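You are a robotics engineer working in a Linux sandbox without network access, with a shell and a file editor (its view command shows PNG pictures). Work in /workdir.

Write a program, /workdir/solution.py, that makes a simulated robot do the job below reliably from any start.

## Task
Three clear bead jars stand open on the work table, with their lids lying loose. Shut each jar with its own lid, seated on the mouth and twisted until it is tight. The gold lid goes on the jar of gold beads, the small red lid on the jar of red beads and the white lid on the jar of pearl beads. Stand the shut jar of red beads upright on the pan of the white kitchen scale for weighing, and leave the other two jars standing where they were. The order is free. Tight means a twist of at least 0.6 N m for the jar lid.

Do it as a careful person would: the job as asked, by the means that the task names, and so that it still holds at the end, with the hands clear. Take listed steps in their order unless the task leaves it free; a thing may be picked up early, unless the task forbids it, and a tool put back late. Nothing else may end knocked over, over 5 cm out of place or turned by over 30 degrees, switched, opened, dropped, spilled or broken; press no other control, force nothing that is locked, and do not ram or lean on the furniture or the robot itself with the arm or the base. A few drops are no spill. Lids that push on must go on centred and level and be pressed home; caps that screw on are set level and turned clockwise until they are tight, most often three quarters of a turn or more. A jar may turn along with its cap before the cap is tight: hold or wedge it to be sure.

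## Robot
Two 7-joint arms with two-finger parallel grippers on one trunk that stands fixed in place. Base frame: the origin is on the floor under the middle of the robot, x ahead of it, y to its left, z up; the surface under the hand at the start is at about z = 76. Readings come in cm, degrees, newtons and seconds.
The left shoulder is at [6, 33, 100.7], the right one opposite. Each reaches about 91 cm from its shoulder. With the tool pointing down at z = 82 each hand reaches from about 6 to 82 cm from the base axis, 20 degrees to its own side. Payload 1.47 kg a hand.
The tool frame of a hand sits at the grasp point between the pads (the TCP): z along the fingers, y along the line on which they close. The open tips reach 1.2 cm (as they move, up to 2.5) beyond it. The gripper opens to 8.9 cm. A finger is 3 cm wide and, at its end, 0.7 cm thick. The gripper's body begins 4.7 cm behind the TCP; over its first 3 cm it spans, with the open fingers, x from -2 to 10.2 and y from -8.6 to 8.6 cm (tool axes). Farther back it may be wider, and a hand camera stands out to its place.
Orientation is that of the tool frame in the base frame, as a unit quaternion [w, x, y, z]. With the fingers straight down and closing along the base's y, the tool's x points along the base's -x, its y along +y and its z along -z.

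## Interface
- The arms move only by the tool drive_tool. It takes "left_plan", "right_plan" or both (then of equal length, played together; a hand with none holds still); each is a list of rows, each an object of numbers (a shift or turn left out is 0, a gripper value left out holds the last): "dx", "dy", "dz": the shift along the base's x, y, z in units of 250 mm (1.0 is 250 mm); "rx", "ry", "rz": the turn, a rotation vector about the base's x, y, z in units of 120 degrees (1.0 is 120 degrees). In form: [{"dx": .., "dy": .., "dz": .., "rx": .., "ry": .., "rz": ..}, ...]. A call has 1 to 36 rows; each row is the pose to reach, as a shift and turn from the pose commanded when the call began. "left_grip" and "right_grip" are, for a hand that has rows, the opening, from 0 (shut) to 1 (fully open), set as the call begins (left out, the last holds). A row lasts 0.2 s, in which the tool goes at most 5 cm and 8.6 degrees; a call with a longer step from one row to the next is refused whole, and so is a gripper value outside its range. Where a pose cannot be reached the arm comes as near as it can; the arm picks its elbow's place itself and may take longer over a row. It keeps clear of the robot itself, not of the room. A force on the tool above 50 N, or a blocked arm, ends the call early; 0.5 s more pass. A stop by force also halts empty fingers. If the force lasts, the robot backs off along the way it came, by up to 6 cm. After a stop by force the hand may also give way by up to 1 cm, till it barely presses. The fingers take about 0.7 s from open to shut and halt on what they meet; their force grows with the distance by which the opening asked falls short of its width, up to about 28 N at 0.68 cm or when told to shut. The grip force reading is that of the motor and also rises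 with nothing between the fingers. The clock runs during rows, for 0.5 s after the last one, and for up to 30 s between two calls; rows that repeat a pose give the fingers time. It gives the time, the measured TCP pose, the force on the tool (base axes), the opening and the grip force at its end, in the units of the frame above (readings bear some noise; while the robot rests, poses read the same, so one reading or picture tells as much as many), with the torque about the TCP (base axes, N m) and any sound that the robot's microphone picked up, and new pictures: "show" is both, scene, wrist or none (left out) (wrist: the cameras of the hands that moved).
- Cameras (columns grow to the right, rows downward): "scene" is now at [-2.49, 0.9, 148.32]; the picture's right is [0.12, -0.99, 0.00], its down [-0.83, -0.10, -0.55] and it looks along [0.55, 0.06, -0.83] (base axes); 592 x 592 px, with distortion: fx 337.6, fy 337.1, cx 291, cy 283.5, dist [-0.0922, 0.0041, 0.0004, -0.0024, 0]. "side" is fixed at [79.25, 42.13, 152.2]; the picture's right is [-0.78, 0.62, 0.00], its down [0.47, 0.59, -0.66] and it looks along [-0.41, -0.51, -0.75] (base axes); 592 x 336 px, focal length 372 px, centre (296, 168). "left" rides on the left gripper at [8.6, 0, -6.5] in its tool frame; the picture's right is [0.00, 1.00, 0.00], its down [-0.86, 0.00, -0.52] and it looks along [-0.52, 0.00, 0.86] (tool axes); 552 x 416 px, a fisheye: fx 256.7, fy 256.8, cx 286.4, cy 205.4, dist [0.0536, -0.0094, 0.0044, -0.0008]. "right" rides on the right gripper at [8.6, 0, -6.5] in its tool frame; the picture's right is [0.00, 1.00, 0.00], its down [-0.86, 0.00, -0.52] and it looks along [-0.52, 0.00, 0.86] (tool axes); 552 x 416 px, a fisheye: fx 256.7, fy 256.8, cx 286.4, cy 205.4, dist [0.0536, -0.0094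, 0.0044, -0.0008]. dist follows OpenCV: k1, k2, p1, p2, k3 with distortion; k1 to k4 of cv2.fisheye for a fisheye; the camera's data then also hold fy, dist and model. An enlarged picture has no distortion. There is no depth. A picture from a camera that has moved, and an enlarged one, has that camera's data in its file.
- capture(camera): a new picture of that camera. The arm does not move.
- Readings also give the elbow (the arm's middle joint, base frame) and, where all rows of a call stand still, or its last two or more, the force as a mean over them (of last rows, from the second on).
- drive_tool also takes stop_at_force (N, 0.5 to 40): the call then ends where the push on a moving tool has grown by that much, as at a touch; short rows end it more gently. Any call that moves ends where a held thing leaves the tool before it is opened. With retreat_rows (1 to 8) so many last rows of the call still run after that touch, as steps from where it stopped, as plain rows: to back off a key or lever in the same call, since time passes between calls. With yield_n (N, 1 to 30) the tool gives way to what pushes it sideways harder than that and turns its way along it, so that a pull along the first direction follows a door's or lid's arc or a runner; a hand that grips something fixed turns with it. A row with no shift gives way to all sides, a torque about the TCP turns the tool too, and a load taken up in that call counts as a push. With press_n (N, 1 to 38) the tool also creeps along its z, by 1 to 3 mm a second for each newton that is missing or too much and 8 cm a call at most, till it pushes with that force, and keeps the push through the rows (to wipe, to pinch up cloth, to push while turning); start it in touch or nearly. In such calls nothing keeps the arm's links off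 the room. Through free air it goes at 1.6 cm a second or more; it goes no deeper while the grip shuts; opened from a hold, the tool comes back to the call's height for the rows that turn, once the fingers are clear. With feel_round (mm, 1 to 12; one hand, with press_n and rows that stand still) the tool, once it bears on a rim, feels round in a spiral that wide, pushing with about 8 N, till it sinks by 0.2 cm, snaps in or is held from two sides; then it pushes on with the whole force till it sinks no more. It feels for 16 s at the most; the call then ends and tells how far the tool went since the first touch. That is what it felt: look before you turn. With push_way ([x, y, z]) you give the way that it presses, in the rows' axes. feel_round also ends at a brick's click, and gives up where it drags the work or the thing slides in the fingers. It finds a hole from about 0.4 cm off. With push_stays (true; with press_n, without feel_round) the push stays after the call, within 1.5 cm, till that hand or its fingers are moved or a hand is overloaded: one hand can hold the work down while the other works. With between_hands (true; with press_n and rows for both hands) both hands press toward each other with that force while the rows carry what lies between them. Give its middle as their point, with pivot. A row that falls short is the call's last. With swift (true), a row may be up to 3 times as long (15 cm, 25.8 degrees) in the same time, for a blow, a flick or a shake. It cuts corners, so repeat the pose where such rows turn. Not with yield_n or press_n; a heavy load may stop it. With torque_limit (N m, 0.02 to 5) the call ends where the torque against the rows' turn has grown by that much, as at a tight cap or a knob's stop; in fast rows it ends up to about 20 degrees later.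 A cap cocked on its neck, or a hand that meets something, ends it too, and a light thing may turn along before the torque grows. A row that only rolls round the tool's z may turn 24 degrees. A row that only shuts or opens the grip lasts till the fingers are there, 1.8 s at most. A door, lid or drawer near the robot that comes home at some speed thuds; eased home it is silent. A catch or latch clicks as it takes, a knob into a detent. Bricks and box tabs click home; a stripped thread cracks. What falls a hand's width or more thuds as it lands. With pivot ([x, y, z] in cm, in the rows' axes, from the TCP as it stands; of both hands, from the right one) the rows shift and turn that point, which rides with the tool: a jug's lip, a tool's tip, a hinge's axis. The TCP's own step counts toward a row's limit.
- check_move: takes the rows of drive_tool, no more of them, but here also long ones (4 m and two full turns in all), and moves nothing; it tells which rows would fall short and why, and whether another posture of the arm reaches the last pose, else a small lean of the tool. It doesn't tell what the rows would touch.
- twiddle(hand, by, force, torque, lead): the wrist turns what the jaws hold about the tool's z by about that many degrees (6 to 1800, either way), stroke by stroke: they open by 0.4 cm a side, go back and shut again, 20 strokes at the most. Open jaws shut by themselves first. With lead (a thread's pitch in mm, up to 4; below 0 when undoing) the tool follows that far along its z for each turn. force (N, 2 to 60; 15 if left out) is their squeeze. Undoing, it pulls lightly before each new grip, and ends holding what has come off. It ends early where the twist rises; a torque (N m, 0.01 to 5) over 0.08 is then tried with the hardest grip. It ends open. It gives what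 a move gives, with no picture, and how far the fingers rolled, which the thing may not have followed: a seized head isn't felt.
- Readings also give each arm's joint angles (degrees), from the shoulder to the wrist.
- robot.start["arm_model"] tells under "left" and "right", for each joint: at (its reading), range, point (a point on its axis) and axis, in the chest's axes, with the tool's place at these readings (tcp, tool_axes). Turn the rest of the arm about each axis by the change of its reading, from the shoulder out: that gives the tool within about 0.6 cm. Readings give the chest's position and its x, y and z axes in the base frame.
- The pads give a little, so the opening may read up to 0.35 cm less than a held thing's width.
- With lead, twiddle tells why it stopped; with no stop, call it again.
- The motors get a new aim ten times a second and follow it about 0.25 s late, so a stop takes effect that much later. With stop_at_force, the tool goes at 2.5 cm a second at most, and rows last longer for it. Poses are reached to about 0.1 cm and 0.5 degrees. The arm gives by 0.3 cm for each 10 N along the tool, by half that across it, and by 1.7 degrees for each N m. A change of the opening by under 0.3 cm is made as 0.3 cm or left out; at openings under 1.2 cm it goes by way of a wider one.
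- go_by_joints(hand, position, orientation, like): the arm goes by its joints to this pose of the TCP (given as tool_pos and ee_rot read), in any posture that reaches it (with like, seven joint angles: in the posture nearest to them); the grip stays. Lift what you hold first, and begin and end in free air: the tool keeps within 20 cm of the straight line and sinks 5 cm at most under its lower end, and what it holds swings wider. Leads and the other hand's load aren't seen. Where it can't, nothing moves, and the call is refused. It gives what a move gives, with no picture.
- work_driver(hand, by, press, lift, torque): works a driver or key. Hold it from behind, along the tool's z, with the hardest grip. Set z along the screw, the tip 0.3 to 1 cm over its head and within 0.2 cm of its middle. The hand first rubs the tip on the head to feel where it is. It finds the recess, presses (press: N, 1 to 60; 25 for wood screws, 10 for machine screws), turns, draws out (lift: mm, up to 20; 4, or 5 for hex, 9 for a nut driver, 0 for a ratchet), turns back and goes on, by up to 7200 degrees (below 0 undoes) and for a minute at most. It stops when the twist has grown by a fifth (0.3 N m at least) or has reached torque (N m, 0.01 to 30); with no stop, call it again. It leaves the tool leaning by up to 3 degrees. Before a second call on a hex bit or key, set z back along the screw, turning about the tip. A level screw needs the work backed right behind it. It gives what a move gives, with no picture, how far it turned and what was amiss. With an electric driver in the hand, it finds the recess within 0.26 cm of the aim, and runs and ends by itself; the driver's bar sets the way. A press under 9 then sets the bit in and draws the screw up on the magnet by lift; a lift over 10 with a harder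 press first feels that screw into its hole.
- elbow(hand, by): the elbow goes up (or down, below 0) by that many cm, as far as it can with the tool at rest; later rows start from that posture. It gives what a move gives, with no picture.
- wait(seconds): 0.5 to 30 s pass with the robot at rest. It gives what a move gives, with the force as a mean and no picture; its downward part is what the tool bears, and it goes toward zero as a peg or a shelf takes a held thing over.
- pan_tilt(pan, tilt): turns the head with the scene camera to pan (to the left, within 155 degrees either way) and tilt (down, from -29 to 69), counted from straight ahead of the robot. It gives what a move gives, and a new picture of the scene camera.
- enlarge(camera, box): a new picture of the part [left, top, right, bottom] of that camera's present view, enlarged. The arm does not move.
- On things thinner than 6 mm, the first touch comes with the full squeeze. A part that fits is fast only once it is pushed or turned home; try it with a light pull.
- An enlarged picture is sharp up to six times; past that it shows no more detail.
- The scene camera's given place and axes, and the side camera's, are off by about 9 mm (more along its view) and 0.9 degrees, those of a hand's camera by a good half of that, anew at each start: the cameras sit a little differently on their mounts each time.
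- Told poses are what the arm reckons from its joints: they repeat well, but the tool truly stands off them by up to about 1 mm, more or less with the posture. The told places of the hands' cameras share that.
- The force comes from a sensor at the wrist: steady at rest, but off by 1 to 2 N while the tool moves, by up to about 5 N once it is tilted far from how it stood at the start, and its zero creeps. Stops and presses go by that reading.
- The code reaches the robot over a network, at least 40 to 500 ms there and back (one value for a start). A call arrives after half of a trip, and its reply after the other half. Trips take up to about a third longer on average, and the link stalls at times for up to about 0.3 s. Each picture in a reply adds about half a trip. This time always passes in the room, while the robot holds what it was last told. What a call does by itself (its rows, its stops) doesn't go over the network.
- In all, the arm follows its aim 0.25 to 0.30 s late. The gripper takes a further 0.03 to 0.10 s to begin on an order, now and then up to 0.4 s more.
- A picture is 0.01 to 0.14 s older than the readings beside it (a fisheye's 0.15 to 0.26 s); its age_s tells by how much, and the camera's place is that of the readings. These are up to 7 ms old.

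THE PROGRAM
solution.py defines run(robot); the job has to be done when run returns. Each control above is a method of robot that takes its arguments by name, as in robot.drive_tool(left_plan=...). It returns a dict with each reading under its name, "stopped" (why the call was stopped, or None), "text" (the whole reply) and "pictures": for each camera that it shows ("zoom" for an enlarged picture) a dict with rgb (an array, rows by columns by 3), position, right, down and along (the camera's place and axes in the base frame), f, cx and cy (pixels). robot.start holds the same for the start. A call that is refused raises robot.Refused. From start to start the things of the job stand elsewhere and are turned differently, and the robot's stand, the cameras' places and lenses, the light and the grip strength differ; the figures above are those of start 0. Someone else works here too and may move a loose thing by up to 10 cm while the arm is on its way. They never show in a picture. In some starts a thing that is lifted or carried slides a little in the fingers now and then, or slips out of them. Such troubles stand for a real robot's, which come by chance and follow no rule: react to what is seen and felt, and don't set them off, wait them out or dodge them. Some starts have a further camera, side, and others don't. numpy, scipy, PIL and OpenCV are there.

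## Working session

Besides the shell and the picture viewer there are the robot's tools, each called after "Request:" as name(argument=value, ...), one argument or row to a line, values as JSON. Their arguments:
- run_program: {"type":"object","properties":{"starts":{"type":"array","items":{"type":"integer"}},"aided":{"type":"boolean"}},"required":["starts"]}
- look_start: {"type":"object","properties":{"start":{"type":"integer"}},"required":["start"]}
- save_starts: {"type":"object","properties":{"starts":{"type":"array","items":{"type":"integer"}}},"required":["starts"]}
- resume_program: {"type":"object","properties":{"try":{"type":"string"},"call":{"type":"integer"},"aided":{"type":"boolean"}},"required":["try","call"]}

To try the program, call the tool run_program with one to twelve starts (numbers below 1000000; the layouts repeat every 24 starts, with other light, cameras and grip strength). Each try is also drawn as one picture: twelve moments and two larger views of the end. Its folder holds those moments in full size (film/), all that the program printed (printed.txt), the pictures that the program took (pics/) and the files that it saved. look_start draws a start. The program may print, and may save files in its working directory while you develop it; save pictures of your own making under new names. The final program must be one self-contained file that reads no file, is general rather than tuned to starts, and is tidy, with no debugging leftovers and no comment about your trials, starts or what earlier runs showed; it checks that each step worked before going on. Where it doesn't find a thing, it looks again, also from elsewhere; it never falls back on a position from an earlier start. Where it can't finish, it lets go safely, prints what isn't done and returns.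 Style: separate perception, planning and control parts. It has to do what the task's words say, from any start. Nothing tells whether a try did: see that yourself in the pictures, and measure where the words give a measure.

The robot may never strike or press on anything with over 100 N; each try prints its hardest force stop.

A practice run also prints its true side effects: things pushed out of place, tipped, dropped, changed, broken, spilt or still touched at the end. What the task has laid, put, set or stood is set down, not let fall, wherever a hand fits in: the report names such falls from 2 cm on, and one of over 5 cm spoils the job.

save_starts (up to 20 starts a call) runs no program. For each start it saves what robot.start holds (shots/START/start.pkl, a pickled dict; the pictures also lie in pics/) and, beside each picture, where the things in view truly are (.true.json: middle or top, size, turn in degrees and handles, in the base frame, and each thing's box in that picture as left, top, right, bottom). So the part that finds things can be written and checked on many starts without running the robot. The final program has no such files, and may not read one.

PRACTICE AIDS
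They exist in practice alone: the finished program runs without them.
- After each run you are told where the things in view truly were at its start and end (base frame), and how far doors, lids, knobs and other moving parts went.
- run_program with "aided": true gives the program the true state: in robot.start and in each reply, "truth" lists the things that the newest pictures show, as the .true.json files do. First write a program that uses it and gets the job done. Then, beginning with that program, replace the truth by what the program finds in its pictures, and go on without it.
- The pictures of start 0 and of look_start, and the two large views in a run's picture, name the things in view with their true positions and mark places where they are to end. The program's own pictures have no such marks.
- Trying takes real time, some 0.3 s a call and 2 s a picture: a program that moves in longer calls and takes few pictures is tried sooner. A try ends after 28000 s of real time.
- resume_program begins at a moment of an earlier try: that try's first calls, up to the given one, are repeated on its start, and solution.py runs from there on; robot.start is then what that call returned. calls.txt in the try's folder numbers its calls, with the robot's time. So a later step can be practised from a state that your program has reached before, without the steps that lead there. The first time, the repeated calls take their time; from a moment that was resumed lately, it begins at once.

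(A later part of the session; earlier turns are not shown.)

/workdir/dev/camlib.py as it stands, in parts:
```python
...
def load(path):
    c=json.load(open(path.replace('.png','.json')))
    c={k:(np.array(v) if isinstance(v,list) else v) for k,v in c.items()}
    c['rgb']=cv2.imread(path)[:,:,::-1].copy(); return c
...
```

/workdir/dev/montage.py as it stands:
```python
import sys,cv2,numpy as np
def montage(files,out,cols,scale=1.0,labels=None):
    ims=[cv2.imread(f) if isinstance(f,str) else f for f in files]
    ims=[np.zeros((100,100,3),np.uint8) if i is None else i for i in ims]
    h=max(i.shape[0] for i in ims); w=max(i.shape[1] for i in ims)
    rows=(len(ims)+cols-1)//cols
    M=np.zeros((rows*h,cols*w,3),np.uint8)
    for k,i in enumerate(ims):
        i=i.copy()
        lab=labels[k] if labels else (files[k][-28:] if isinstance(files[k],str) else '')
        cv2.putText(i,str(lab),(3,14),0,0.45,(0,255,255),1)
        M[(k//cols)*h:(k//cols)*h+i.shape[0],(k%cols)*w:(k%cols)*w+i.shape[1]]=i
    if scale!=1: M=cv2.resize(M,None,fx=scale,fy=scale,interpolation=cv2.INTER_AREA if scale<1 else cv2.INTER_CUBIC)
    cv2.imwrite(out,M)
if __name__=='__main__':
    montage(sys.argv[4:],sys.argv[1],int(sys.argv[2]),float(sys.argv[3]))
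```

```bash
cd /workdir; python3 - <<'E'
import pickle,numpy as np
np.set_printoptions(suppress=True,precision=3)
d=pickle.load(open('shots/0/start.pkl','rb'))
print([k for k in d])
for h in ('left','right'):
    m=d['arm_model'][h]
    for k,v in m.items(): print(h,k,v)
print(d['chest position'],d['chest axes'])
print({k:(v if k!='rgb' else v.shape) for k,v in d['pictures']['left'].items()})
print({k:(v if k!='rgb' else v.shape) for k,v in d['pictures']['scene'].items()})
for s in range(0,40,3):
    d=pickle.load(open(f'shots/{s}/start.pkl','rb')); p=d['pictures']
    print(s,d['chest position'],d['head pan, tilt'],[(k,p[k]['rgb'].shape[:2],round(p[k]['f']),p[k].get('model')) for k in p])
E
```

```text
['stopped', 'text', 't', 'left_tool_pos', 'left_ee_rot', 'left_wrist_force', 'left_wrist_torque', 'left_grip_width', 'left_finger_force', 'left_joint angles', 'left_elbow', 'right_tool_pos', 'right_ee_rot', 'right_wrist_force', 'right_wrist_torque', 'right_grip_width', 'right_finger_force', 'right_joint angles', 'right_elbow', 'chest position', 'chest axes', 'head pan, tilt', 'pictures', 'arm_model']
left at [44.3, -21.82, -9.36, 113.37, -3.48, 88.18, -144.28]
left range [[-175.0, 175.0], [-116.0, 118.0], [-175.0, 175.0], [-3.0, 181.0], [-175.0, 175.0], [-95.0, 178.0], [-175.0, 175.0]]
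left point [[6.0, 33.0, 0.0], [6.0, 33.0, 0.0], [-1.79, 40.61, 27.2], [2.24, 37.86, 29.13], [30.51, 18.11, 35.77], [30.51, 18.11, 35.77], [36.69, 13.68, 26.07]]
left axis [[0.0, 0.0, -1.0], [0.6985, 0.7156, 0.0], [0.266, -0.2596, -0.9284], [0.5811, 0.8116, -0.0604], [-0.8115, 0.5835, 0.0317], [0.5838, 0.8119, 0.0003], [-0.0003, -0.0002, 1.0]]
left slides [False, False, False, False, False, False, False]
left tcp [36.69, 13.68, 11.09]
left tool_axes [[-1.0, 0.0, -0.0003], [0.0, 1.0, 0.0002], [0.0003, 0.0002, -1.0]]
right at [65.79, -19.74, -36.08, 117.06, -11.7, 79.32, -146.54]
right range [[-175.0, 175.0], [-116.0, 118.0], [-175.0, 175.0], [-3.0, 181.0], [-175.0, 175.0], [-95.0, 178.0], [-175.0, 175.0]]
right point [[6.0, -33.0, 0.0], [6.0, -33.0, 0.0], [1.94, -42.03, 27.58], [6.4, -39.65, 29.01], [36.49, -21.59, 30.13], [36.49, -21.59, 30.13], [42.83, -17.39, 20.43]]
right axis [[0.0, 0.0, 1.0], [-0.912, 0.4101, 0.0], [-0.1385, -0.308, 0.9412], [-0.5098, 0.837, 0.1989], [0.8192, 0.5429, -0.1851], [-0.5525, 0.8335, -0.0003], [0.0004, -0.0002, -1.0]]
right slides [False, False, False, False, False, False, False]
right tcp [42.84, -17.39, 5.45]
right tool_axes [[-1.0, -0.0013, -0.0004], [-0.0013, 1.0, -0.0002], [0.0004, -0.0002, -1.0]]
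[0.01, 0.01, 100.7] [[1.0, -0.0002, 0.0], [0.0002, 1.0, 0.0], [0.0, 0.0, 1.0]]
{'position': array([ 28.04,  13.71, 118.28]), 'right': array([-0.001,  1.   ,  0.001]), 'down': array([0.855, 0.   , 0.518]), 'along': array([ 0.518,  0.001, -0.855]), 'f': 256.7, 'cx': 286.4, 'cy': 205.4, 'fy': 256.8, 'dist': array([ 0.054, -0.009,  0.004, -0.001]), 'model': 'fisheye', 'age_s': 0.221, 'rgb': (416, 552, 3)}
{'position': array([ -2.49,   0.9 , 148.32]), 'right': array([ 0.116, -0.993,  0.   ]), 'down': array([-0.828, -0.096, -0.552]), 'along': array([ 0.549,  0.064, -0.834]), 'f': 337.6, 'cx': 291.0, 'cy': 283.5, 'fy': 337.1, 'dist': array([-0.092,  0.004,  0.   , -0.002,  0.   ]), 'model': 'radial', 'age_s': 0.046, 'rgb': (592, 592, 3)}
0 [0.01, 0.01, 100.7] [6.6, 56.5] [('scene', (592, 592), 338, 'radial'), ('right', (416, 552), 257, 'fisheye'), ('left', (416, 552), 257, 'fisheye'), ('side', (336, 592), 372, None)]
3 [0.01, -0.02, 100.69] [-2.4, 38.6] [('scene', (592, 592), 338, 'radial'), ('right', (416, 552), 257, 'fisheye'), ('left', (416, 552), 257, 'fisheye'), ('side', (336, 592), 354, None)]
6 [-0.01, 0.02, 100.7] [-10.1, 54.5] [('scene', (592, 592), 354, 'radial'), ('right', (416, 552), 257, 'fisheye'), ('left', (416, 552), 257, 'fisheye'), ('side', (336, 592), 380, None)]
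9 [-0.0, -0.02, 100.69] [2.9, 52.5] [('scene', (592, 592), 330, 'radial'), ('right', (416, 552), 257, 'fisheye'), ('left', (416, 552), 257, 'fisheye'), ('side', (336, 592), 435, None)]
12 [0.01, 0.01, 100.71] [-11.2, 49.1] [('scene', (592, 592), 356, 'radial'), ('right', (416, 552), 257, 'fisheye'), ('left', (416, 552), 257, 'fisheye'), ('side', (336, 592), 427, None)]
15 [0.0, 0.01, 100.69] [-12.3, 40.5] [('scene', (592, 592), 350, 'radial'), ('right', (416, 552), 257, 'fisheye'), ('left', (416, 552), 257, 'fisheye'), ('side', (336, 592), 350, None)]
18 [0.01, -0.0, 100.68] [-12.0, 55.7] [('scene', (592, 592), 377, 'radial'), ('right', (416, 552), 257, 'fisheye'), ('left', (416, 552), 257, 'fisheye'), ('side', (336, 592), 424, None)]
21 [-0.01, 0.02, 100.71] [-3.4, 45.0] [('scene', (592, 592), 340, 'radial'), ('right', (416, 552), 257, 'fisheye'), ('left', (416, 552), 257, 'fisheye'), ('side', (336, 592), 436, None)]
24 [0.01, -0.01, 100.69] [-9.1, 47.7] [('scene', (592, 592), 381, 'radial'), ('right', (416, 552), 257, 'fisheye'), ('left', (416, 552), 257, 'fisheye'), ('side', (336, 592), 370, None)]
27 [-0.0, 0.01, 100.7] [-6.7, 49.1] [('scene', (592, 592), 345, 'radial'), ('right', (416, 552), 257, 'fisheye'), ('left', (416, 552), 257, 'fisheye'), ('side', (336, 592), 452, None)]
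30 [0.0, 0.02, 100.7] [-11.7, 58.6] [('scene', (592, 592), 344, 'radial'), ('right', (416, 552), 257, 'fisheye'), ('left', (416, 552), 257, 'fisheye'), ('side', (336, 592), 462, None)]
33 [-0.0, 0.01, 100.7] [-10.9, 40.8] [('scene', (592, 592), 361, 'radial'), ('right', (416, 552), 257, 'fisheye'), ('left', (416, 552), 257, 'fisheye'), ('side', (336, 592), 438, None)]
36 [-0.01, -0.01, 100.7] [-16.1, 54.8] [('scene', (592, 592), 323, 'radial'), ('right', (416, 552), 257, 'fisheye'), ('left', (416, 552), 257, 'fisheye'), ('side', (336, 592), 427, None)]
39 [-0.01, -0.0, 100.72] [-1.1, 51.7] [('scene', (592, 592), 325, 'radial'), ('right', (416, 552), 257, 'fisheye'), ('left', (416, 552), 257, 'fisheye'), ('side', (336, 592), 369, None)]
```

```bash
mkdir -p /workdir/src && cd /workdir && cat > src/a_geometry.py <<'E'
"""Shut three bead jars with their own lids and stand the red one on the kitchen scale.

One hand holds a jar from the side while the other sets the lid on and screws it tight.
The parts below: geometry, perception, planning, control, and the job itself.
Lengths are in cm, angles in degrees, all in the robot's base frame unless said otherwise.
"""
import itertools
from dataclasses import dataclass

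import cv2
import numpy as np
from scipy import ndimage, optimize, sparse
from scipy.sparse import csgraph
from scipy.spatial.transform import Rotation

HANDS = ("left", "right")
COLOURS = ("red", "gold", "white")
TABLE_Z = 76.0
JAR_RADIUS, JAR_HEIGHT = 2.7, 8.8
LID_RADIUS, LID_HEIGHT = 2.3, 1.3
SCALE_LENGTH, SCALE_WIDTH, SCALE_HEIGHT = 17.0, 13.0, 1.8
FULL_OPENING = 8.9


# ======================================================================================
# Geometry
# ======================================================================================

def unit(angle):
    """The level unit vector (x, y) at that angle."""
    return np.stack([np.cos(np.radians(angle)), np.sin(np.radians(angle))], -1)


def bearing(vector):
    return np.degrees(np.arctan2(vector[..., 1], vector[..., 0]))


def wrap(angle):
    return (angle + 180.0) % 360.0 - 180.0


def distance(a, b):
    return np.linalg.norm(np.asarray(a, float) - b, axis=-1)


def at_height(xy, z):
    xy = np.asarray(xy, float)[..., :2]
    return np.concatenate([xy, np.broadcast_to(z, xy.shape[:-1])[..., None]], -1)


def tool_frame(heading, pitch=90.0):
    """Tool axes (as columns) with the fingers `pitch` below level along `heading`, camera on top."""
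    h, p = np.broadcast_arrays(np.radians(heading), np.radians(pitch))
    z = np.stack([np.cos(h) * np.cos(p), np.sin(h) * np.cos(p), -np.sin(p)], -1)
    x = np.stack([np.cos(h) * np.sin(p), np.sin(h) * np.sin(p), np.cos(p)], -1)
    return np.stack([x, np.cross(z, x), z], -1)


def fingertip_length(opening):
    """How far the fingertips reach beyond the TCP at that opening."""
    return np.interp(opening, [0.0, 2.7, 4.6, 6.5, 8.9], [2.44, 2.51, 2.38, 2.03, 1.24])


class Arm:
    """Kinematics of one arm, worked for many postures at once."""

    def __init__(self, model, chest):
        self.reference = np.array(model["at"], float)
        self.limits = np.array(model["range"], float)
        self.points = np.array(model["point"], float) + chest
        self.axes = np.array(model["axis"], float)
        self.axes /= np.linalg.norm(self.axes, axis=1, keepdims=True)
        self.tcp = np.array(model["tcp"], float) + chest
        self.frame = Rotation.from_matrix(np.array(model["tool_axes"], float).T).as_matrix()
        self.shoulder = self.points[0]

    def forward(self, joints):
        """TCP, tool frame, and a point on and the direction of every joint axis."""
        turns = np.radians(np.atleast_2d(joints) - self.reference)
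        frame, shift = np.tile(np.eye(3), (len(turns), 1, 1)), np.zeros((len(turns), 3))
        points, axes = [], []
        for point, axis, turn in zip(self.points, self.axes, turns.T):
            points.append(frame @ point + shift)
            axes.append(frame @ axis)
            frame = frame @ Rotation.from_rotvec(turn[:, None] * axis).as_matrix()
            shift = points[-1] - frame @ point
        return frame @ self.tcp + shift, frame @ self.frame, np.stack(points, 1), np.stack(axes, 1)

    def inverse(self, positions, frames, forearm_roll=0.0, margin=6.0):
        """Elbow-up postures for the poses, and which of them are well inside the arm's range."""
        positions = np.atleast_2d(positions)
        frames = np.broadcast_to(frames, (len(positions), 3, 3))
        joints = np.tile([0.0, 20.0, 0.0, 105.0, forearm_roll, 75.0, 0.0], (len(positions), 1))
        joints[:, 0] = bearing(positions - 25.0 * frames[:, :, 2] - self.shoulder) * self.axes[0, 2]
        _, frame, _, axes = self.forward(joints)
        left_over = Rotation.from_matrix(frames @ frame.transpose(0, 2, 1)).as_quat()
        joints[:, 6] = np.degrees(2 * np.arctan2((left_over[:, :3] * axes[:, 6]).sum(1), left_over[:, 3]))
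        for _ in range(25):
            tcp, frame, points, axes = self.forward(joints)
            turn = Rotation.from_matrix(frames @ frame.transpose(0, 2, 1)).as_rotvec()
            error = np.concatenate([positions - tcp, 25.0 * turn], 1)
            size = np.linalg.norm(error, axis=1)
            jacobian = np.concatenate([np.cross(axes, tcp[:, None] - points), 25.0 * axes], 2)
            jacobian[:, 2] = 0.0
            error *= np.minimum(1.0, 15.0 / np.maximum(size, 1e-9))[:, None]
            square = jacobian.transpose(0, 2, 1) @ jacobian + 2.0 * np.eye(6)
            joints += np.degrees(jacobian @ np.linalg.solve(square, error[..., None]))[..., 0]
            joints[:, 3] = np.minimum(joints[:, 3], STRAIGHTEST_ELBOW)
        joints = wrap(joints)
        inside = (joints > self.limits[:, 0] + margin) & (joints < self.limits[:, 1] - margin)
        return joints, (size < 0.05) & inside.all(1) & (np.abs(joints[:, 5]) > 15.0)


STRAIGHTEST_ELBOW = 146.0
E
cat > dev/t_ik.py <<'E'
import pickle,time,sys
exec(open('/workdir/src/a_geometry.py').read())
np.set_printoptions(suppress=True,precision=1,linewidth=200)
d=pickle.load(open('/workdir/shots/0/start.pkl','rb'))
arms={h:Arm(d['arm_model'][h],np.array(d['chest position'])) for h in HANDS}
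a=arms['right']
xs=np.arange(30,92,4.)
for pitch in (90,75,60,45):
    P=np.array([[x,-33,79.] for x in xs]); q,ok=a.inverse(P,tool_frame(0,pitch)); print(pitch,xs[ok],q[ok][-1],q[ok][0])
hs=np.arange(-180,180,15.)
q,ok=a.inverse(np.tile([55,0,87.],(len(hs),1)),tool_frame(hs)); print(hs[ok],q[ok][:,6])
for roll in (-100,100):
    t=time.time(); q,ok=a.inverse(np.tile([55,0,80.4],(len(hs),1)),tool_frame(hs,12),roll); print(time.time()-t)
    W=a.forward(q)[2][:,5]
    for h,qq,w in zip(hs[ok],q[ok],W[ok]): print(roll,h,qq,w)
t=time.time(); q,ok=a.inverse(np.random.rand(2000,3)*[50,80,0]+[30,-50,87],tool_frame(20)); print(time.time()-t,ok.mean())
E
python3 dev/t_ik.py
```

```text
90 [46. 50. 54. 58. 62. 66. 70. 74. 78.] [-0.  70.1  0.  35.9 -0.  73.9 -0. ] [ -0.    6.1   0.  143.4   0.   30.5  -0. ]
75 [62. 66. 70. 74. 78. 82.] [-0.  61.9  0.  55.7  0.  47.4 -0. ] [ -0.   24.5   0.  122.1   0.   18.4  -0. ]
60 [82. 86.] [-0.  62.6  0.  61.8  0.  25.6 -0. ] [-0.  53.2  0.  79.4  0.  17.4 -0. ]
45 [62. 66. 70. 74.] [ -0.   42.4   0.  112.5  -0.1 -19.9   0. ] [ -0.   30.3   0.  139.2  -0.  -34.5   0. ]
[-180. -165. -135. -120. -105.  -90.  -75.  -60.  -45.  -30.  -15.    0.   15.   30.   45.   60.   75.   90.  105.  120.  135.  150.  165.] [-146.1 -161.1  168.9  153.9  138.9  123.9  108.9   93.9   78.9   63.9   48.9   33.9   18.9    3.9  -11.   -26.   -41.   -56.   -71.   -86.  -101.  -116.1 -131.1]
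0.007391929626464844
-100 -60.0 [ 56.8  67.1   0.   63.4 -63.  101.5 136.2] [38.9 17.3 90.9]
-100 -45.0 [ 57.3  55.    0.   86.1 -73.   88.2 142.1] [35.5 12.9 91.4]
-100 -30.0 [ 56.3  46.3   0.  102.6 -86.8  77.9 148.1] [33.3  7.9 91.9]
-100 -15.0 [  53.7   39.6    0.   115.1 -104.3   70.2  155. ] [32.2  2.8 92.3]
-100 0.0 [  49.4   34.6    0.   124.4 -125.    65.   162.5] [32.4 -2.3 92.6]
-100 60.0 [  21.6   32.7    0.   128.   137.1   63.3 -166.7] [ 42.2 -18.7  92.8]
-100 75.0 [  16.3   36.8    0.   120.4  114.8   67.1 -158.9] [ 46.5 -21.2  92.5]
-100 90.0 [  12.7   42.5    0.   109.6   95.6   73.5 -151.6] [ 51.4 -22.8  92.1]
-100 120.0 [  10.7   60.1    0.    76.5   67.8   94.1 -139.5] [ 62.2 -22.3  91.2]
-100 135.0 [  11.7   75.9    0.    47.2   60.2  109.7 -132. ] [ 67.3 -20.3  90.5]
0.007985115051269531
100 -45.0 [ 57.3  55.    0.   86.1 -73.   88.2 142.1] [35.5 12.9 91.4]
100 -30.0 [ 59.4  79.9   0.   58.9  97.5 -80.6 -41.9] [35.6 17.1 80. ]
100 -15.0 [  53.7   39.6    0.   115.1 -104.3   70.2  155. ] [32.2  2.8 92.3]
100 0.0 [  49.4   34.6    0.   124.4 -125.    65.   162.5] [32.4 -2.3 92.6]
100 60.0 [  21.6   32.7    0.   128.   137.1   63.3 -166.7] [ 42.2 -18.7  92.8]
100 75.0 [  16.3   36.8    0.   120.4  114.8   67.1 -158.9] [ 46.5 -21.2  92.5]
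100 90.0 [  12.7   42.5    0.   109.6   95.6   73.5 -151.6] [ 51.4 -22.8  92.1]
100 105.0 [  10.9   50.1    0.    95.3   79.8   82.4 -145.2] [ 56.7 -23.2  91.6]
100 120.0 [  10.7   60.1    0.    76.5   67.8   94.1 -139.5] [ 62.2 -22.3  91.2]
100 135.0 [  11.7   75.9    0.    47.2   60.2  109.7 -132. ] [ 67.3 -20.3  90.5]
0.17075896263122559 0.642
```

```bash
cd /workdir && python3 - <<'E'
s=open('src/a_geometry.py').read()
s=s.replace("joints[:, 3] = np.minimum(joints[:, 3], STRAIGHTEST_ELBOW)","joints[:, 3] = np.maximum(joints[:, 3], self.LEAST_ELBOW_BEND)")
s=s.replace("return joints, (size < 0.05) & inside.all(1) & (np.abs(joints[:, 5]) > 15.0)\n\n\nSTRAIGHTEST_ELBOW = 146.0\n","return joints, (size < 0.05) & inside.all(1)\n")
s=s.replace('''at once."""

    def __init__(self, model, chest):''','''at once."""

    LEAST_ELBOW_BEND = 40.0

    def __init__(self, model, chest):''')
open('src/a_geometry.py','w').write(s)
E
python3 dev/t_ik.py | head -5
cat > dev/e10.py <<'E'

def run(robot):
    import json
    np.set_printoptions(suppress=True,precision=1)
    chest=np.array(robot.start['chest position'])
    arms={h:Arm(robot.start['arm_model'][h],chest) for h in HANDS}
    log=[]
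    def rec(tag,r):
        log.append(dict({k:v for k,v in r.items() if k not in('pictures','text')},tag=tag))
    def travel(h,p,heading,pitch=90):
        s=1 if h=='left' else -1
        p=np.array([p[0],s*p[1],p[2]],float); R=tool_frame(s*heading,pitch)
        q,ok=arms[h].inverse(p,R); assert ok[0],(h,p,q)
        x,y,z,w=Rotation.from_matrix(R).as_quat()
        r=robot.go_by_joints(hand=h,position=p.tolist(),orientation=[w,x,y,z],like=q[0].tolist())
        if r['stopped'] or np.abs(np.array(r[h+'_joint angles'])-q[0]).max()>6: print(h,r['t'],q[0],r[h+'_joint angles'],r['stopped'])
        return r
    rec('start',robot.start)
    for h in HANDS: r=travel(h,(38,47,106),-100)
    r=robot.drive_tool(left_plan=[{}],right_plan=[{}],left_grip=0.8,right_grip=0.8)
    r=robot.pan_tilt(pan=0,tilt=46); rec('scene',r)
    robot.enlarge(camera='scene',box=[125,185,325,385]); robot.enlarge(camera='scene',box=[267,185,467,385])
    for h in HANDS:
        for p,hd in (((48,16,100),-175),((60,8,100),-50),((58,22,100),95)):
            travel(h,p,hd); r=robot.wait(seconds=0.5); robot.capture(camera=h); rec(h,r)
        r=travel(h,(38,47,106),-100)
    print(r['t'])
    json.dump(log,open('log.json','w'),default=lambda o:o.tolist())
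E
cat src/a_geometry.py dev/e10.py > solution.py
```

```text
90 [30. 34. 38. 42. 46. 50. 54. 58. 62. 66. 70. 74.] [-0.  53.8  0.  65.6 -0.  60.6 -0. ] [ -0.  -24.5   0.  174.7   0.   29.8  -0. ]
75 [38. 42. 46. 50. 54. 58. 62. 66. 70. 74. 78. 82.] [-0.  61.9  0.  55.7  0.  47.4 -0. ] [ -0.  -11.4   0.  171.6   0.1   4.8  -0.1]
60 [42. 46. 50. 54. 58. 62. 66. 70. 74. 78. 82. 86.] [-0.  62.6  0.  61.8  0.  25.6 -0. ] [ -0.    1.3   0.  172.9  -0.1 -24.2   0. ]
45 [46. 50. 54. 58. 62. 66. 70. 74. 78. 82. 86. 90.] [-0.  69.9  0.  57.8  0.   7.4 -0.1] [ -0.   21.1   0.  168.9  -0.  -54.9  -0. ]
[-180. -165. -135. -120. -105.  -90.  -75.  -60.  -45.  -30.  -15.    0.   15.   30.   45.   60.   75.   90.  105.  120.  135.  150.  165.] [-146.1 -161.1  168.9  153.9  138.9  123.9  108.9   93.9   78.9   63.9   48.9   33.9   18.9    3.9  -11.   -26.   -41.   -56.   -71.   -86.  -101.  -116.1 -131.1]
```

Request:
run_program(
  starts=[0,1,2,3],
  aided=true,
)

```text
start 0: the program ran to its end; ended at 52 s after 26 calls; force stops 0; side effects: none; picture: runs/012_start0/film.png
truly, at the start (base frame, cm): gold bead jar middle [53.5, 17.1, 80.4], turned -15.0 degrees; red bead jar middle [52.7, 1.2, 80.4], turned -135.0 degrees; pearl bead jar middle [49.1, -8.3, 80.4], turned 147.0 degrees; kitchen scale pan top [50.8, -27.0, 77.8], turned -90.0 degrees; kitchen scale middle [49.0, -27.0, 76.9], turned -90.0 degrees; kitchen scale tare button middle [42.3, -31.2, 77.9], slid to -0.0 (shut 0.0, open 0.2); jar lid middle [46.0, 14.0, 76.6], turned -90.0 degrees; jar lid middle [67.0, -21.0, 76.6], turned -90.0 degrees; jar lid middle [57.0, 26.0, 76.6], turned -90.0 degrees
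truly, at the end (base frame, cm): gold bead jar middle [53.5, 17.1, 80.4], turned -15.0 degrees; red bead jar middle [52.7, 1.2, 80.4], turned -135.0 degrees; pearl bead jar middle [49.1, -8.3, 80.4], turned 147.0 degrees; kitchen scale pan top [50.8, -27.0, 77.8], turned -90.0 degrees; kitchen scale tare button middle [42.3, -31.2, 77.9], slid to -0.0 (shut 0.0, open 0.2); kitchen scale middle [49.0, -27.0, 76.9], turned -90.0 degrees; jar lid middle [57.0, 26.0, 76.6], turned -90.0 degrees; beading thread middle [66.1, -42.5, 76.0]; teal floss reel middle [69.0, 45.5, 78.6], turned -90.0 degrees; pencil middle [67.5, -53.0, 76.4], turned -84.0 degrees; jar lid middle [46.0, 14.0, 76.6], turned -90.0 degrees; threaded needle middle [66.5, -30.0, 76.0], turned -82.0 degrees
truly, parts that move: kitchen scale tare button slides from 0 (shut) to 2 (open) mm: -0 at the start, -0 to -0 on the way, -0 at the end; upper front lock turns from 0 (shut) to 80 (open) degrees: -0 at the start, -0 to -0 on the way, -0 at the end; lower front lock turns from 0 (shut) to 80 (open) degrees: -0 at the start, -0 to -0 on the way, -0 at the end; front leg foot section slides from 0 (shut) to 150 (open) mm: -0 at the start, -0 to -0 on the way, -0 at the end; front tripod leg turns from -1 (shut) to 16 (open) degrees: -0 at the start, -0 to -0 on the way, -0 at the end; front leg section slides from 0 (shut) to 150 (open) mm: -0 at the start, -0 to -0 on the way, -0 at the end; front leg brace turns from -2 (shut) to 60 (open) degrees: 0 at the start, 0 to 0 on the way, 0 at the end; tilt lock knob turns from 0 (shut) to 120 (open) degrees: 0 at the start, 0 to 0 on the way, 0 at the end
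52.3

start 1: the program ran to its end; ended at 45 s after 26 calls; force stops 0; side effects: none; picture: runs/012_start1/film.png
truly, at the start (base frame, cm): gold bead jar middle [55.6, 2.3, 80.4], turned 39.0 degrees; red bead jar middle [67.5, -16.9, 80.4], turned -120.0 degrees; pearl bead jar middle [52.5, -6.3, 80.4], turned 180.0 degrees; kitchen scale pan top [50.8, -32.0, 77.8], turned -90.0 degrees; kitchen scale tare button middle [42.3, -36.2, 77.9], slid to -0.0 (shut 0.0, open 0.2); kitchen scale middle [49.0, -32.0, 76.9], turned -90.0 degrees; jar lid middle [46.0, 9.0, 76.6], turned -90.0 degrees; jar lid middle [57.0, 21.0, 76.6], turned -90.0 degrees; jar lid middle [67.0, -26.0, 76.6], turned -90.0 degrees
truly, at the end (base frame, cm): gold bead jar middle [55.6, 2.3, 80.4], turned 39.0 degrees; red bead jar middle [67.5, -16.9, 80.4], turned -120.0 degrees; pearl bead jar middle [52.5, -6.3, 80.4], turned 180.0 degrees; kitchen scale pan top [50.8, -32.0, 77.8], turned -90.0 degrees; kitchen scale tare button middle [42.3, -36.2, 77.9], slid to -0.0 (shut 0.0, open 0.2); kitchen scale middle [49.0, -32.0, 76.9], turned -90.0 degrees; beading thread middle [66.1, -47.5, 76.0]; teal floss reel middle [69.0, 40.5, 78.6], turned -90.0 degrees; pencil middle [67.5, -58.0, 76.4], turned -84.0 degrees; threaded needle middle [66.5, -35.0, 76.0], turned -82.0 degrees; jar lid middle [57.0, 21.0, 76.6], turned -90.0 degrees
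truly, parts that move: kitchen scale tare button slides from 0 (shut) to 2 (open) mm: -0 at the start, -0 to -0 on the way, -0 at the end; upper front lock turns from 0 (shut) to 80 (open) degrees: -0 at the start, -0 to -0 on the way, -0 at the end; lower front lock turns from 0 (shut) to 80 (open) degrees: -0 at the start, -0 to -0 on the way, -0 at the end; front leg section slides from 0 (shut) to 150 (open) mm: -0 at the start, -0 to -0 on the way, -0 at the end; front leg foot section slides from 0 (shut) to 150 (open) mm: -0 at the start, -0 to -0 on the way, -0 at the end; front tripod leg turns from -1 (shut) to 16 (open) degrees: -0 at the start, -0 to -0 on the way, -0 at the end; front leg brace turns from -2 (shut) to 60 (open) degrees: 0 at the start, 0 to 0 on the way, 0 at the end
45.2

start 2: the program ran to its end; ended at 47 s after 26 calls; force stops 0; side effects: none; picture: runs/012_start2/film.png
truly, at the start (base frame, cm): gold bead jar middle [68.5, 18.8, 80.4], turned 99.0 degrees; red bead jar middle [46.7, 7.4, 80.4], turned 74.0 degrees; pearl bead jar middle [58.3, 9.0, 80.4], turned 127.0 degrees; kitchen scale pan top [55.8, -22.0, 77.8], turned -90.0 degrees; kitchen scale tare button middle [47.3, -26.2, 77.9], slid to -0.0 (shut 0.0, open 0.2); kitchen scale middle [54.0, -22.0, 76.9], turned -90.0 degrees; jar lid middle [51.0, 19.0, 76.6], turned -90.0 degrees; jar lid middle [62.0, 31.0, 76.6], turned -90.0 degrees; jar lid middle [72.0, -16.0, 76.6], turned -90.0 degrees
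truly, at the end (base frame, cm): gold bead jar middle [68.5, 18.8, 80.4], turned 99.0 degrees; red bead jar middle [46.7, 7.4, 80.4], turned 74.0 degrees; pearl bead jar middle [58.3, 9.0, 80.4], turned 127.0 degrees; kitchen scale pan top [55.8, -22.0, 77.8], turned -90.0 degrees; kitchen scale tare button middle [47.3, -26.2, 77.9], slid to -0.0 (shut 0.0, open 0.2); jar lid middle [62.0, 31.0, 76.6], turned -90.0 degrees; kitchen scale middle [54.0, -22.0, 76.9], turned -90.0 degrees; jar lid middle [51.0, 19.0, 76.6], turned -90.0 degrees
truly, parts that move: kitchen scale tare button slides from 0 (shut) to 2 (open) mm: -0 at the start, -0 to -0 on the way, -0 at the end; upper front lock turns from 0 (shut) to 80 (open) degrees: -0 at the start, -0 to -0 on the way, -0 at the end; lower front lock turns from 0 (shut) to 80 (open) degrees: -0 at the start, -0 to -0 on the way, -0 at the end; front leg section slides from 0 (shut) to 150 (open) mm: -0 at the start, -0 to -0 on the way, -0 at the end; front tripod leg turns from -1 (shut) to 16 (open) degrees: -0 at the start, -0 to -0 on the way, -0 at the end; front leg foot section slides from 0 (shut) to 150 (open) mm: -0 at the start, -0 to -0 on the way, -0 at the end; front leg brace turns from -2 (shut) to 60 (open) degrees: 0 at the start, 0 to 0 on the way, 0 at the end; tilt lock knob turns from 0 (shut) to 120 (open) degrees: 0 at the start, 0 to 0 on the way, 0 at the end
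46.8

start 3: the program ran to its end; ended at 46 s after 26 calls; force stops 0; side effects: none; picture: runs/012_start3/film.png
truly, at the start (base frame, cm): gold bead jar middle [72.7, 25.0, 80.4], turned -126.0 degrees; red bead jar middle [61.5, -4.7, 80.4], turned -121.0 degrees; pearl bead jar middle [58.7, 12.2, 80.4], turned -68.0 degrees; kitchen scale pan top [45.8, -22.0, 77.8], turned -90.0 degrees; kitchen scale middle [44.0, -22.0, 76.9], turned -90.0 degrees; kitchen scale tare button middle [37.3, -26.2, 77.9], slid to -0.0 (shut 0.0, open 0.2); jar lid middle [62.0, -16.0, 76.6], turned -90.0 degrees; needle stand middle [68.0, -32.0, 78.1], turned -90.0 degrees; jar lid middle [41.0, 19.0, 76.6], turned -90.0 degrees; teal floss reel middle [64.0, 50.5, 78.6], turned -90.0 degrees; teal tassel middle [75.1, -2.2, 76.6], turned 11.0 degrees
truly, at the end (base frame, cm): gold bead jar middle [72.7, 25.0, 80.4], turned -126.0 degrees; red bead jar middle [61.5, -4.7, 80.4], turned -121.0 degrees; pearl bead jar middle [58.7, 12.2, 80.4], turned -68.0 degrees; kitchen scale pan top [45.8, -22.0, 77.8], turned -90.0 degrees; kitchen scale tare button middle [37.3, -26.2, 77.9], slid to -0.0 (shut 0.0, open 0.2); jar lid middle [52.0, 31.0, 76.6], turned -90.0 degrees; teal floss reel middle [64.0, 50.5, 78.6], turned -90.0 degrees; pencil middle [62.5, -48.0, 76.4], turned -84.0 degrees; kitchen scale middle [44.0, -22.0, 76.9], turned -90.0 degrees; beading thread middle [61.1, -37.5, 76.0]; jar lid middle [41.0, 19.0, 76.6], turned -90.0 degrees; teal floss middle [66.1, 42.1, 76.1]; winder spindle middle [70.0, 59.0, 78.4], turned to 0.0 degrees (shut 0.0, open 360.0); needle stand middle [68.0, -32.0, 78.1], turned -90.0 degrees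; threaded needle middle [61.5, -25.0, 76.0], turned -82.0 degrees
truly, parts that move: kitchen scale tare button slides from 0 (shut) to 2 (open) mm: -0 at the start, -0 to -0 on the way, -0 at the end; winder spindle turns from 0 (shut) to 360 (open) degrees: 0 at the start, 0 to 0 on the way, 0 at the end; upper front lock turns from 0 (shut) to 80 (open) degrees: -0 at the start, -0 to -0 on the way, -0 at the end; front tripod leg turns from -1 (shut) to 16 (open) degrees: -0 at the start, -0 to -0 on the way, -0 at the end; lower front lock turns from 0 (shut) to 80 (open) degrees: -0 at the start, -0 to -0 on the way, -0 at the end; front leg foot section slides from 0 (shut) to 150 (open) mm: -0 at the start, -0 to -0 on the way, -0 at the end; front leg section slides from 0 (shut) to 150 (open) mm: -0 at the start, -0 to -0 on the way, -0 at the end; front leg brace turns from -2 (shut) to 60 (open) degrees: 0 at the start, 0 to 0 on the way, 0 at the end
46.0
```

```bash
cd /workdir; ls runs/012_start1/pics | grep png | tr '\n' ' '; cut -c1-150 runs/012_start0/calls.txt | head -30; python3 dev/montage.py /tmp/m1.png 3 0.9 $(ls runs/012_start1/pics/*.png | grep -v 000_)
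```

```text
000_left.png 000_right.png 000_scene.png 000_side.png 005_scene.png 006_zoom.png 007_zoom.png 010_left.png 014_left.png 018_left.png 023_right.png 027_right.png 031_right.png 1 2.3 s go_by_joints
2 5.1 s go_by_joints
3 6.6 s drive_tool
4 8.1 s pan_tilt
5 8.6 s enlarge
6 9.1 s enlarge
7 12.2 s go_by_joints
8 13.6 s wait
9 13.9 s capture
10 17.7 s go_by_joints
11 19.1 s wait
12 19.5 s capture
13 24.1 s go_by_joints
14 25.5 s wait
15 25.9 s capture
16 31.7 s go_by_joints
17 33.6 s go_by_joints
18 35.0 s wait
19 35.5 s capture
20 39.2 s go_by_joints
21 40.6 s wait
22 41.0 s capture
23 44.8 s go_by_joints
24 46.1 s wait
25 46.5 s capture
26 52.3 s go_by_joints
```

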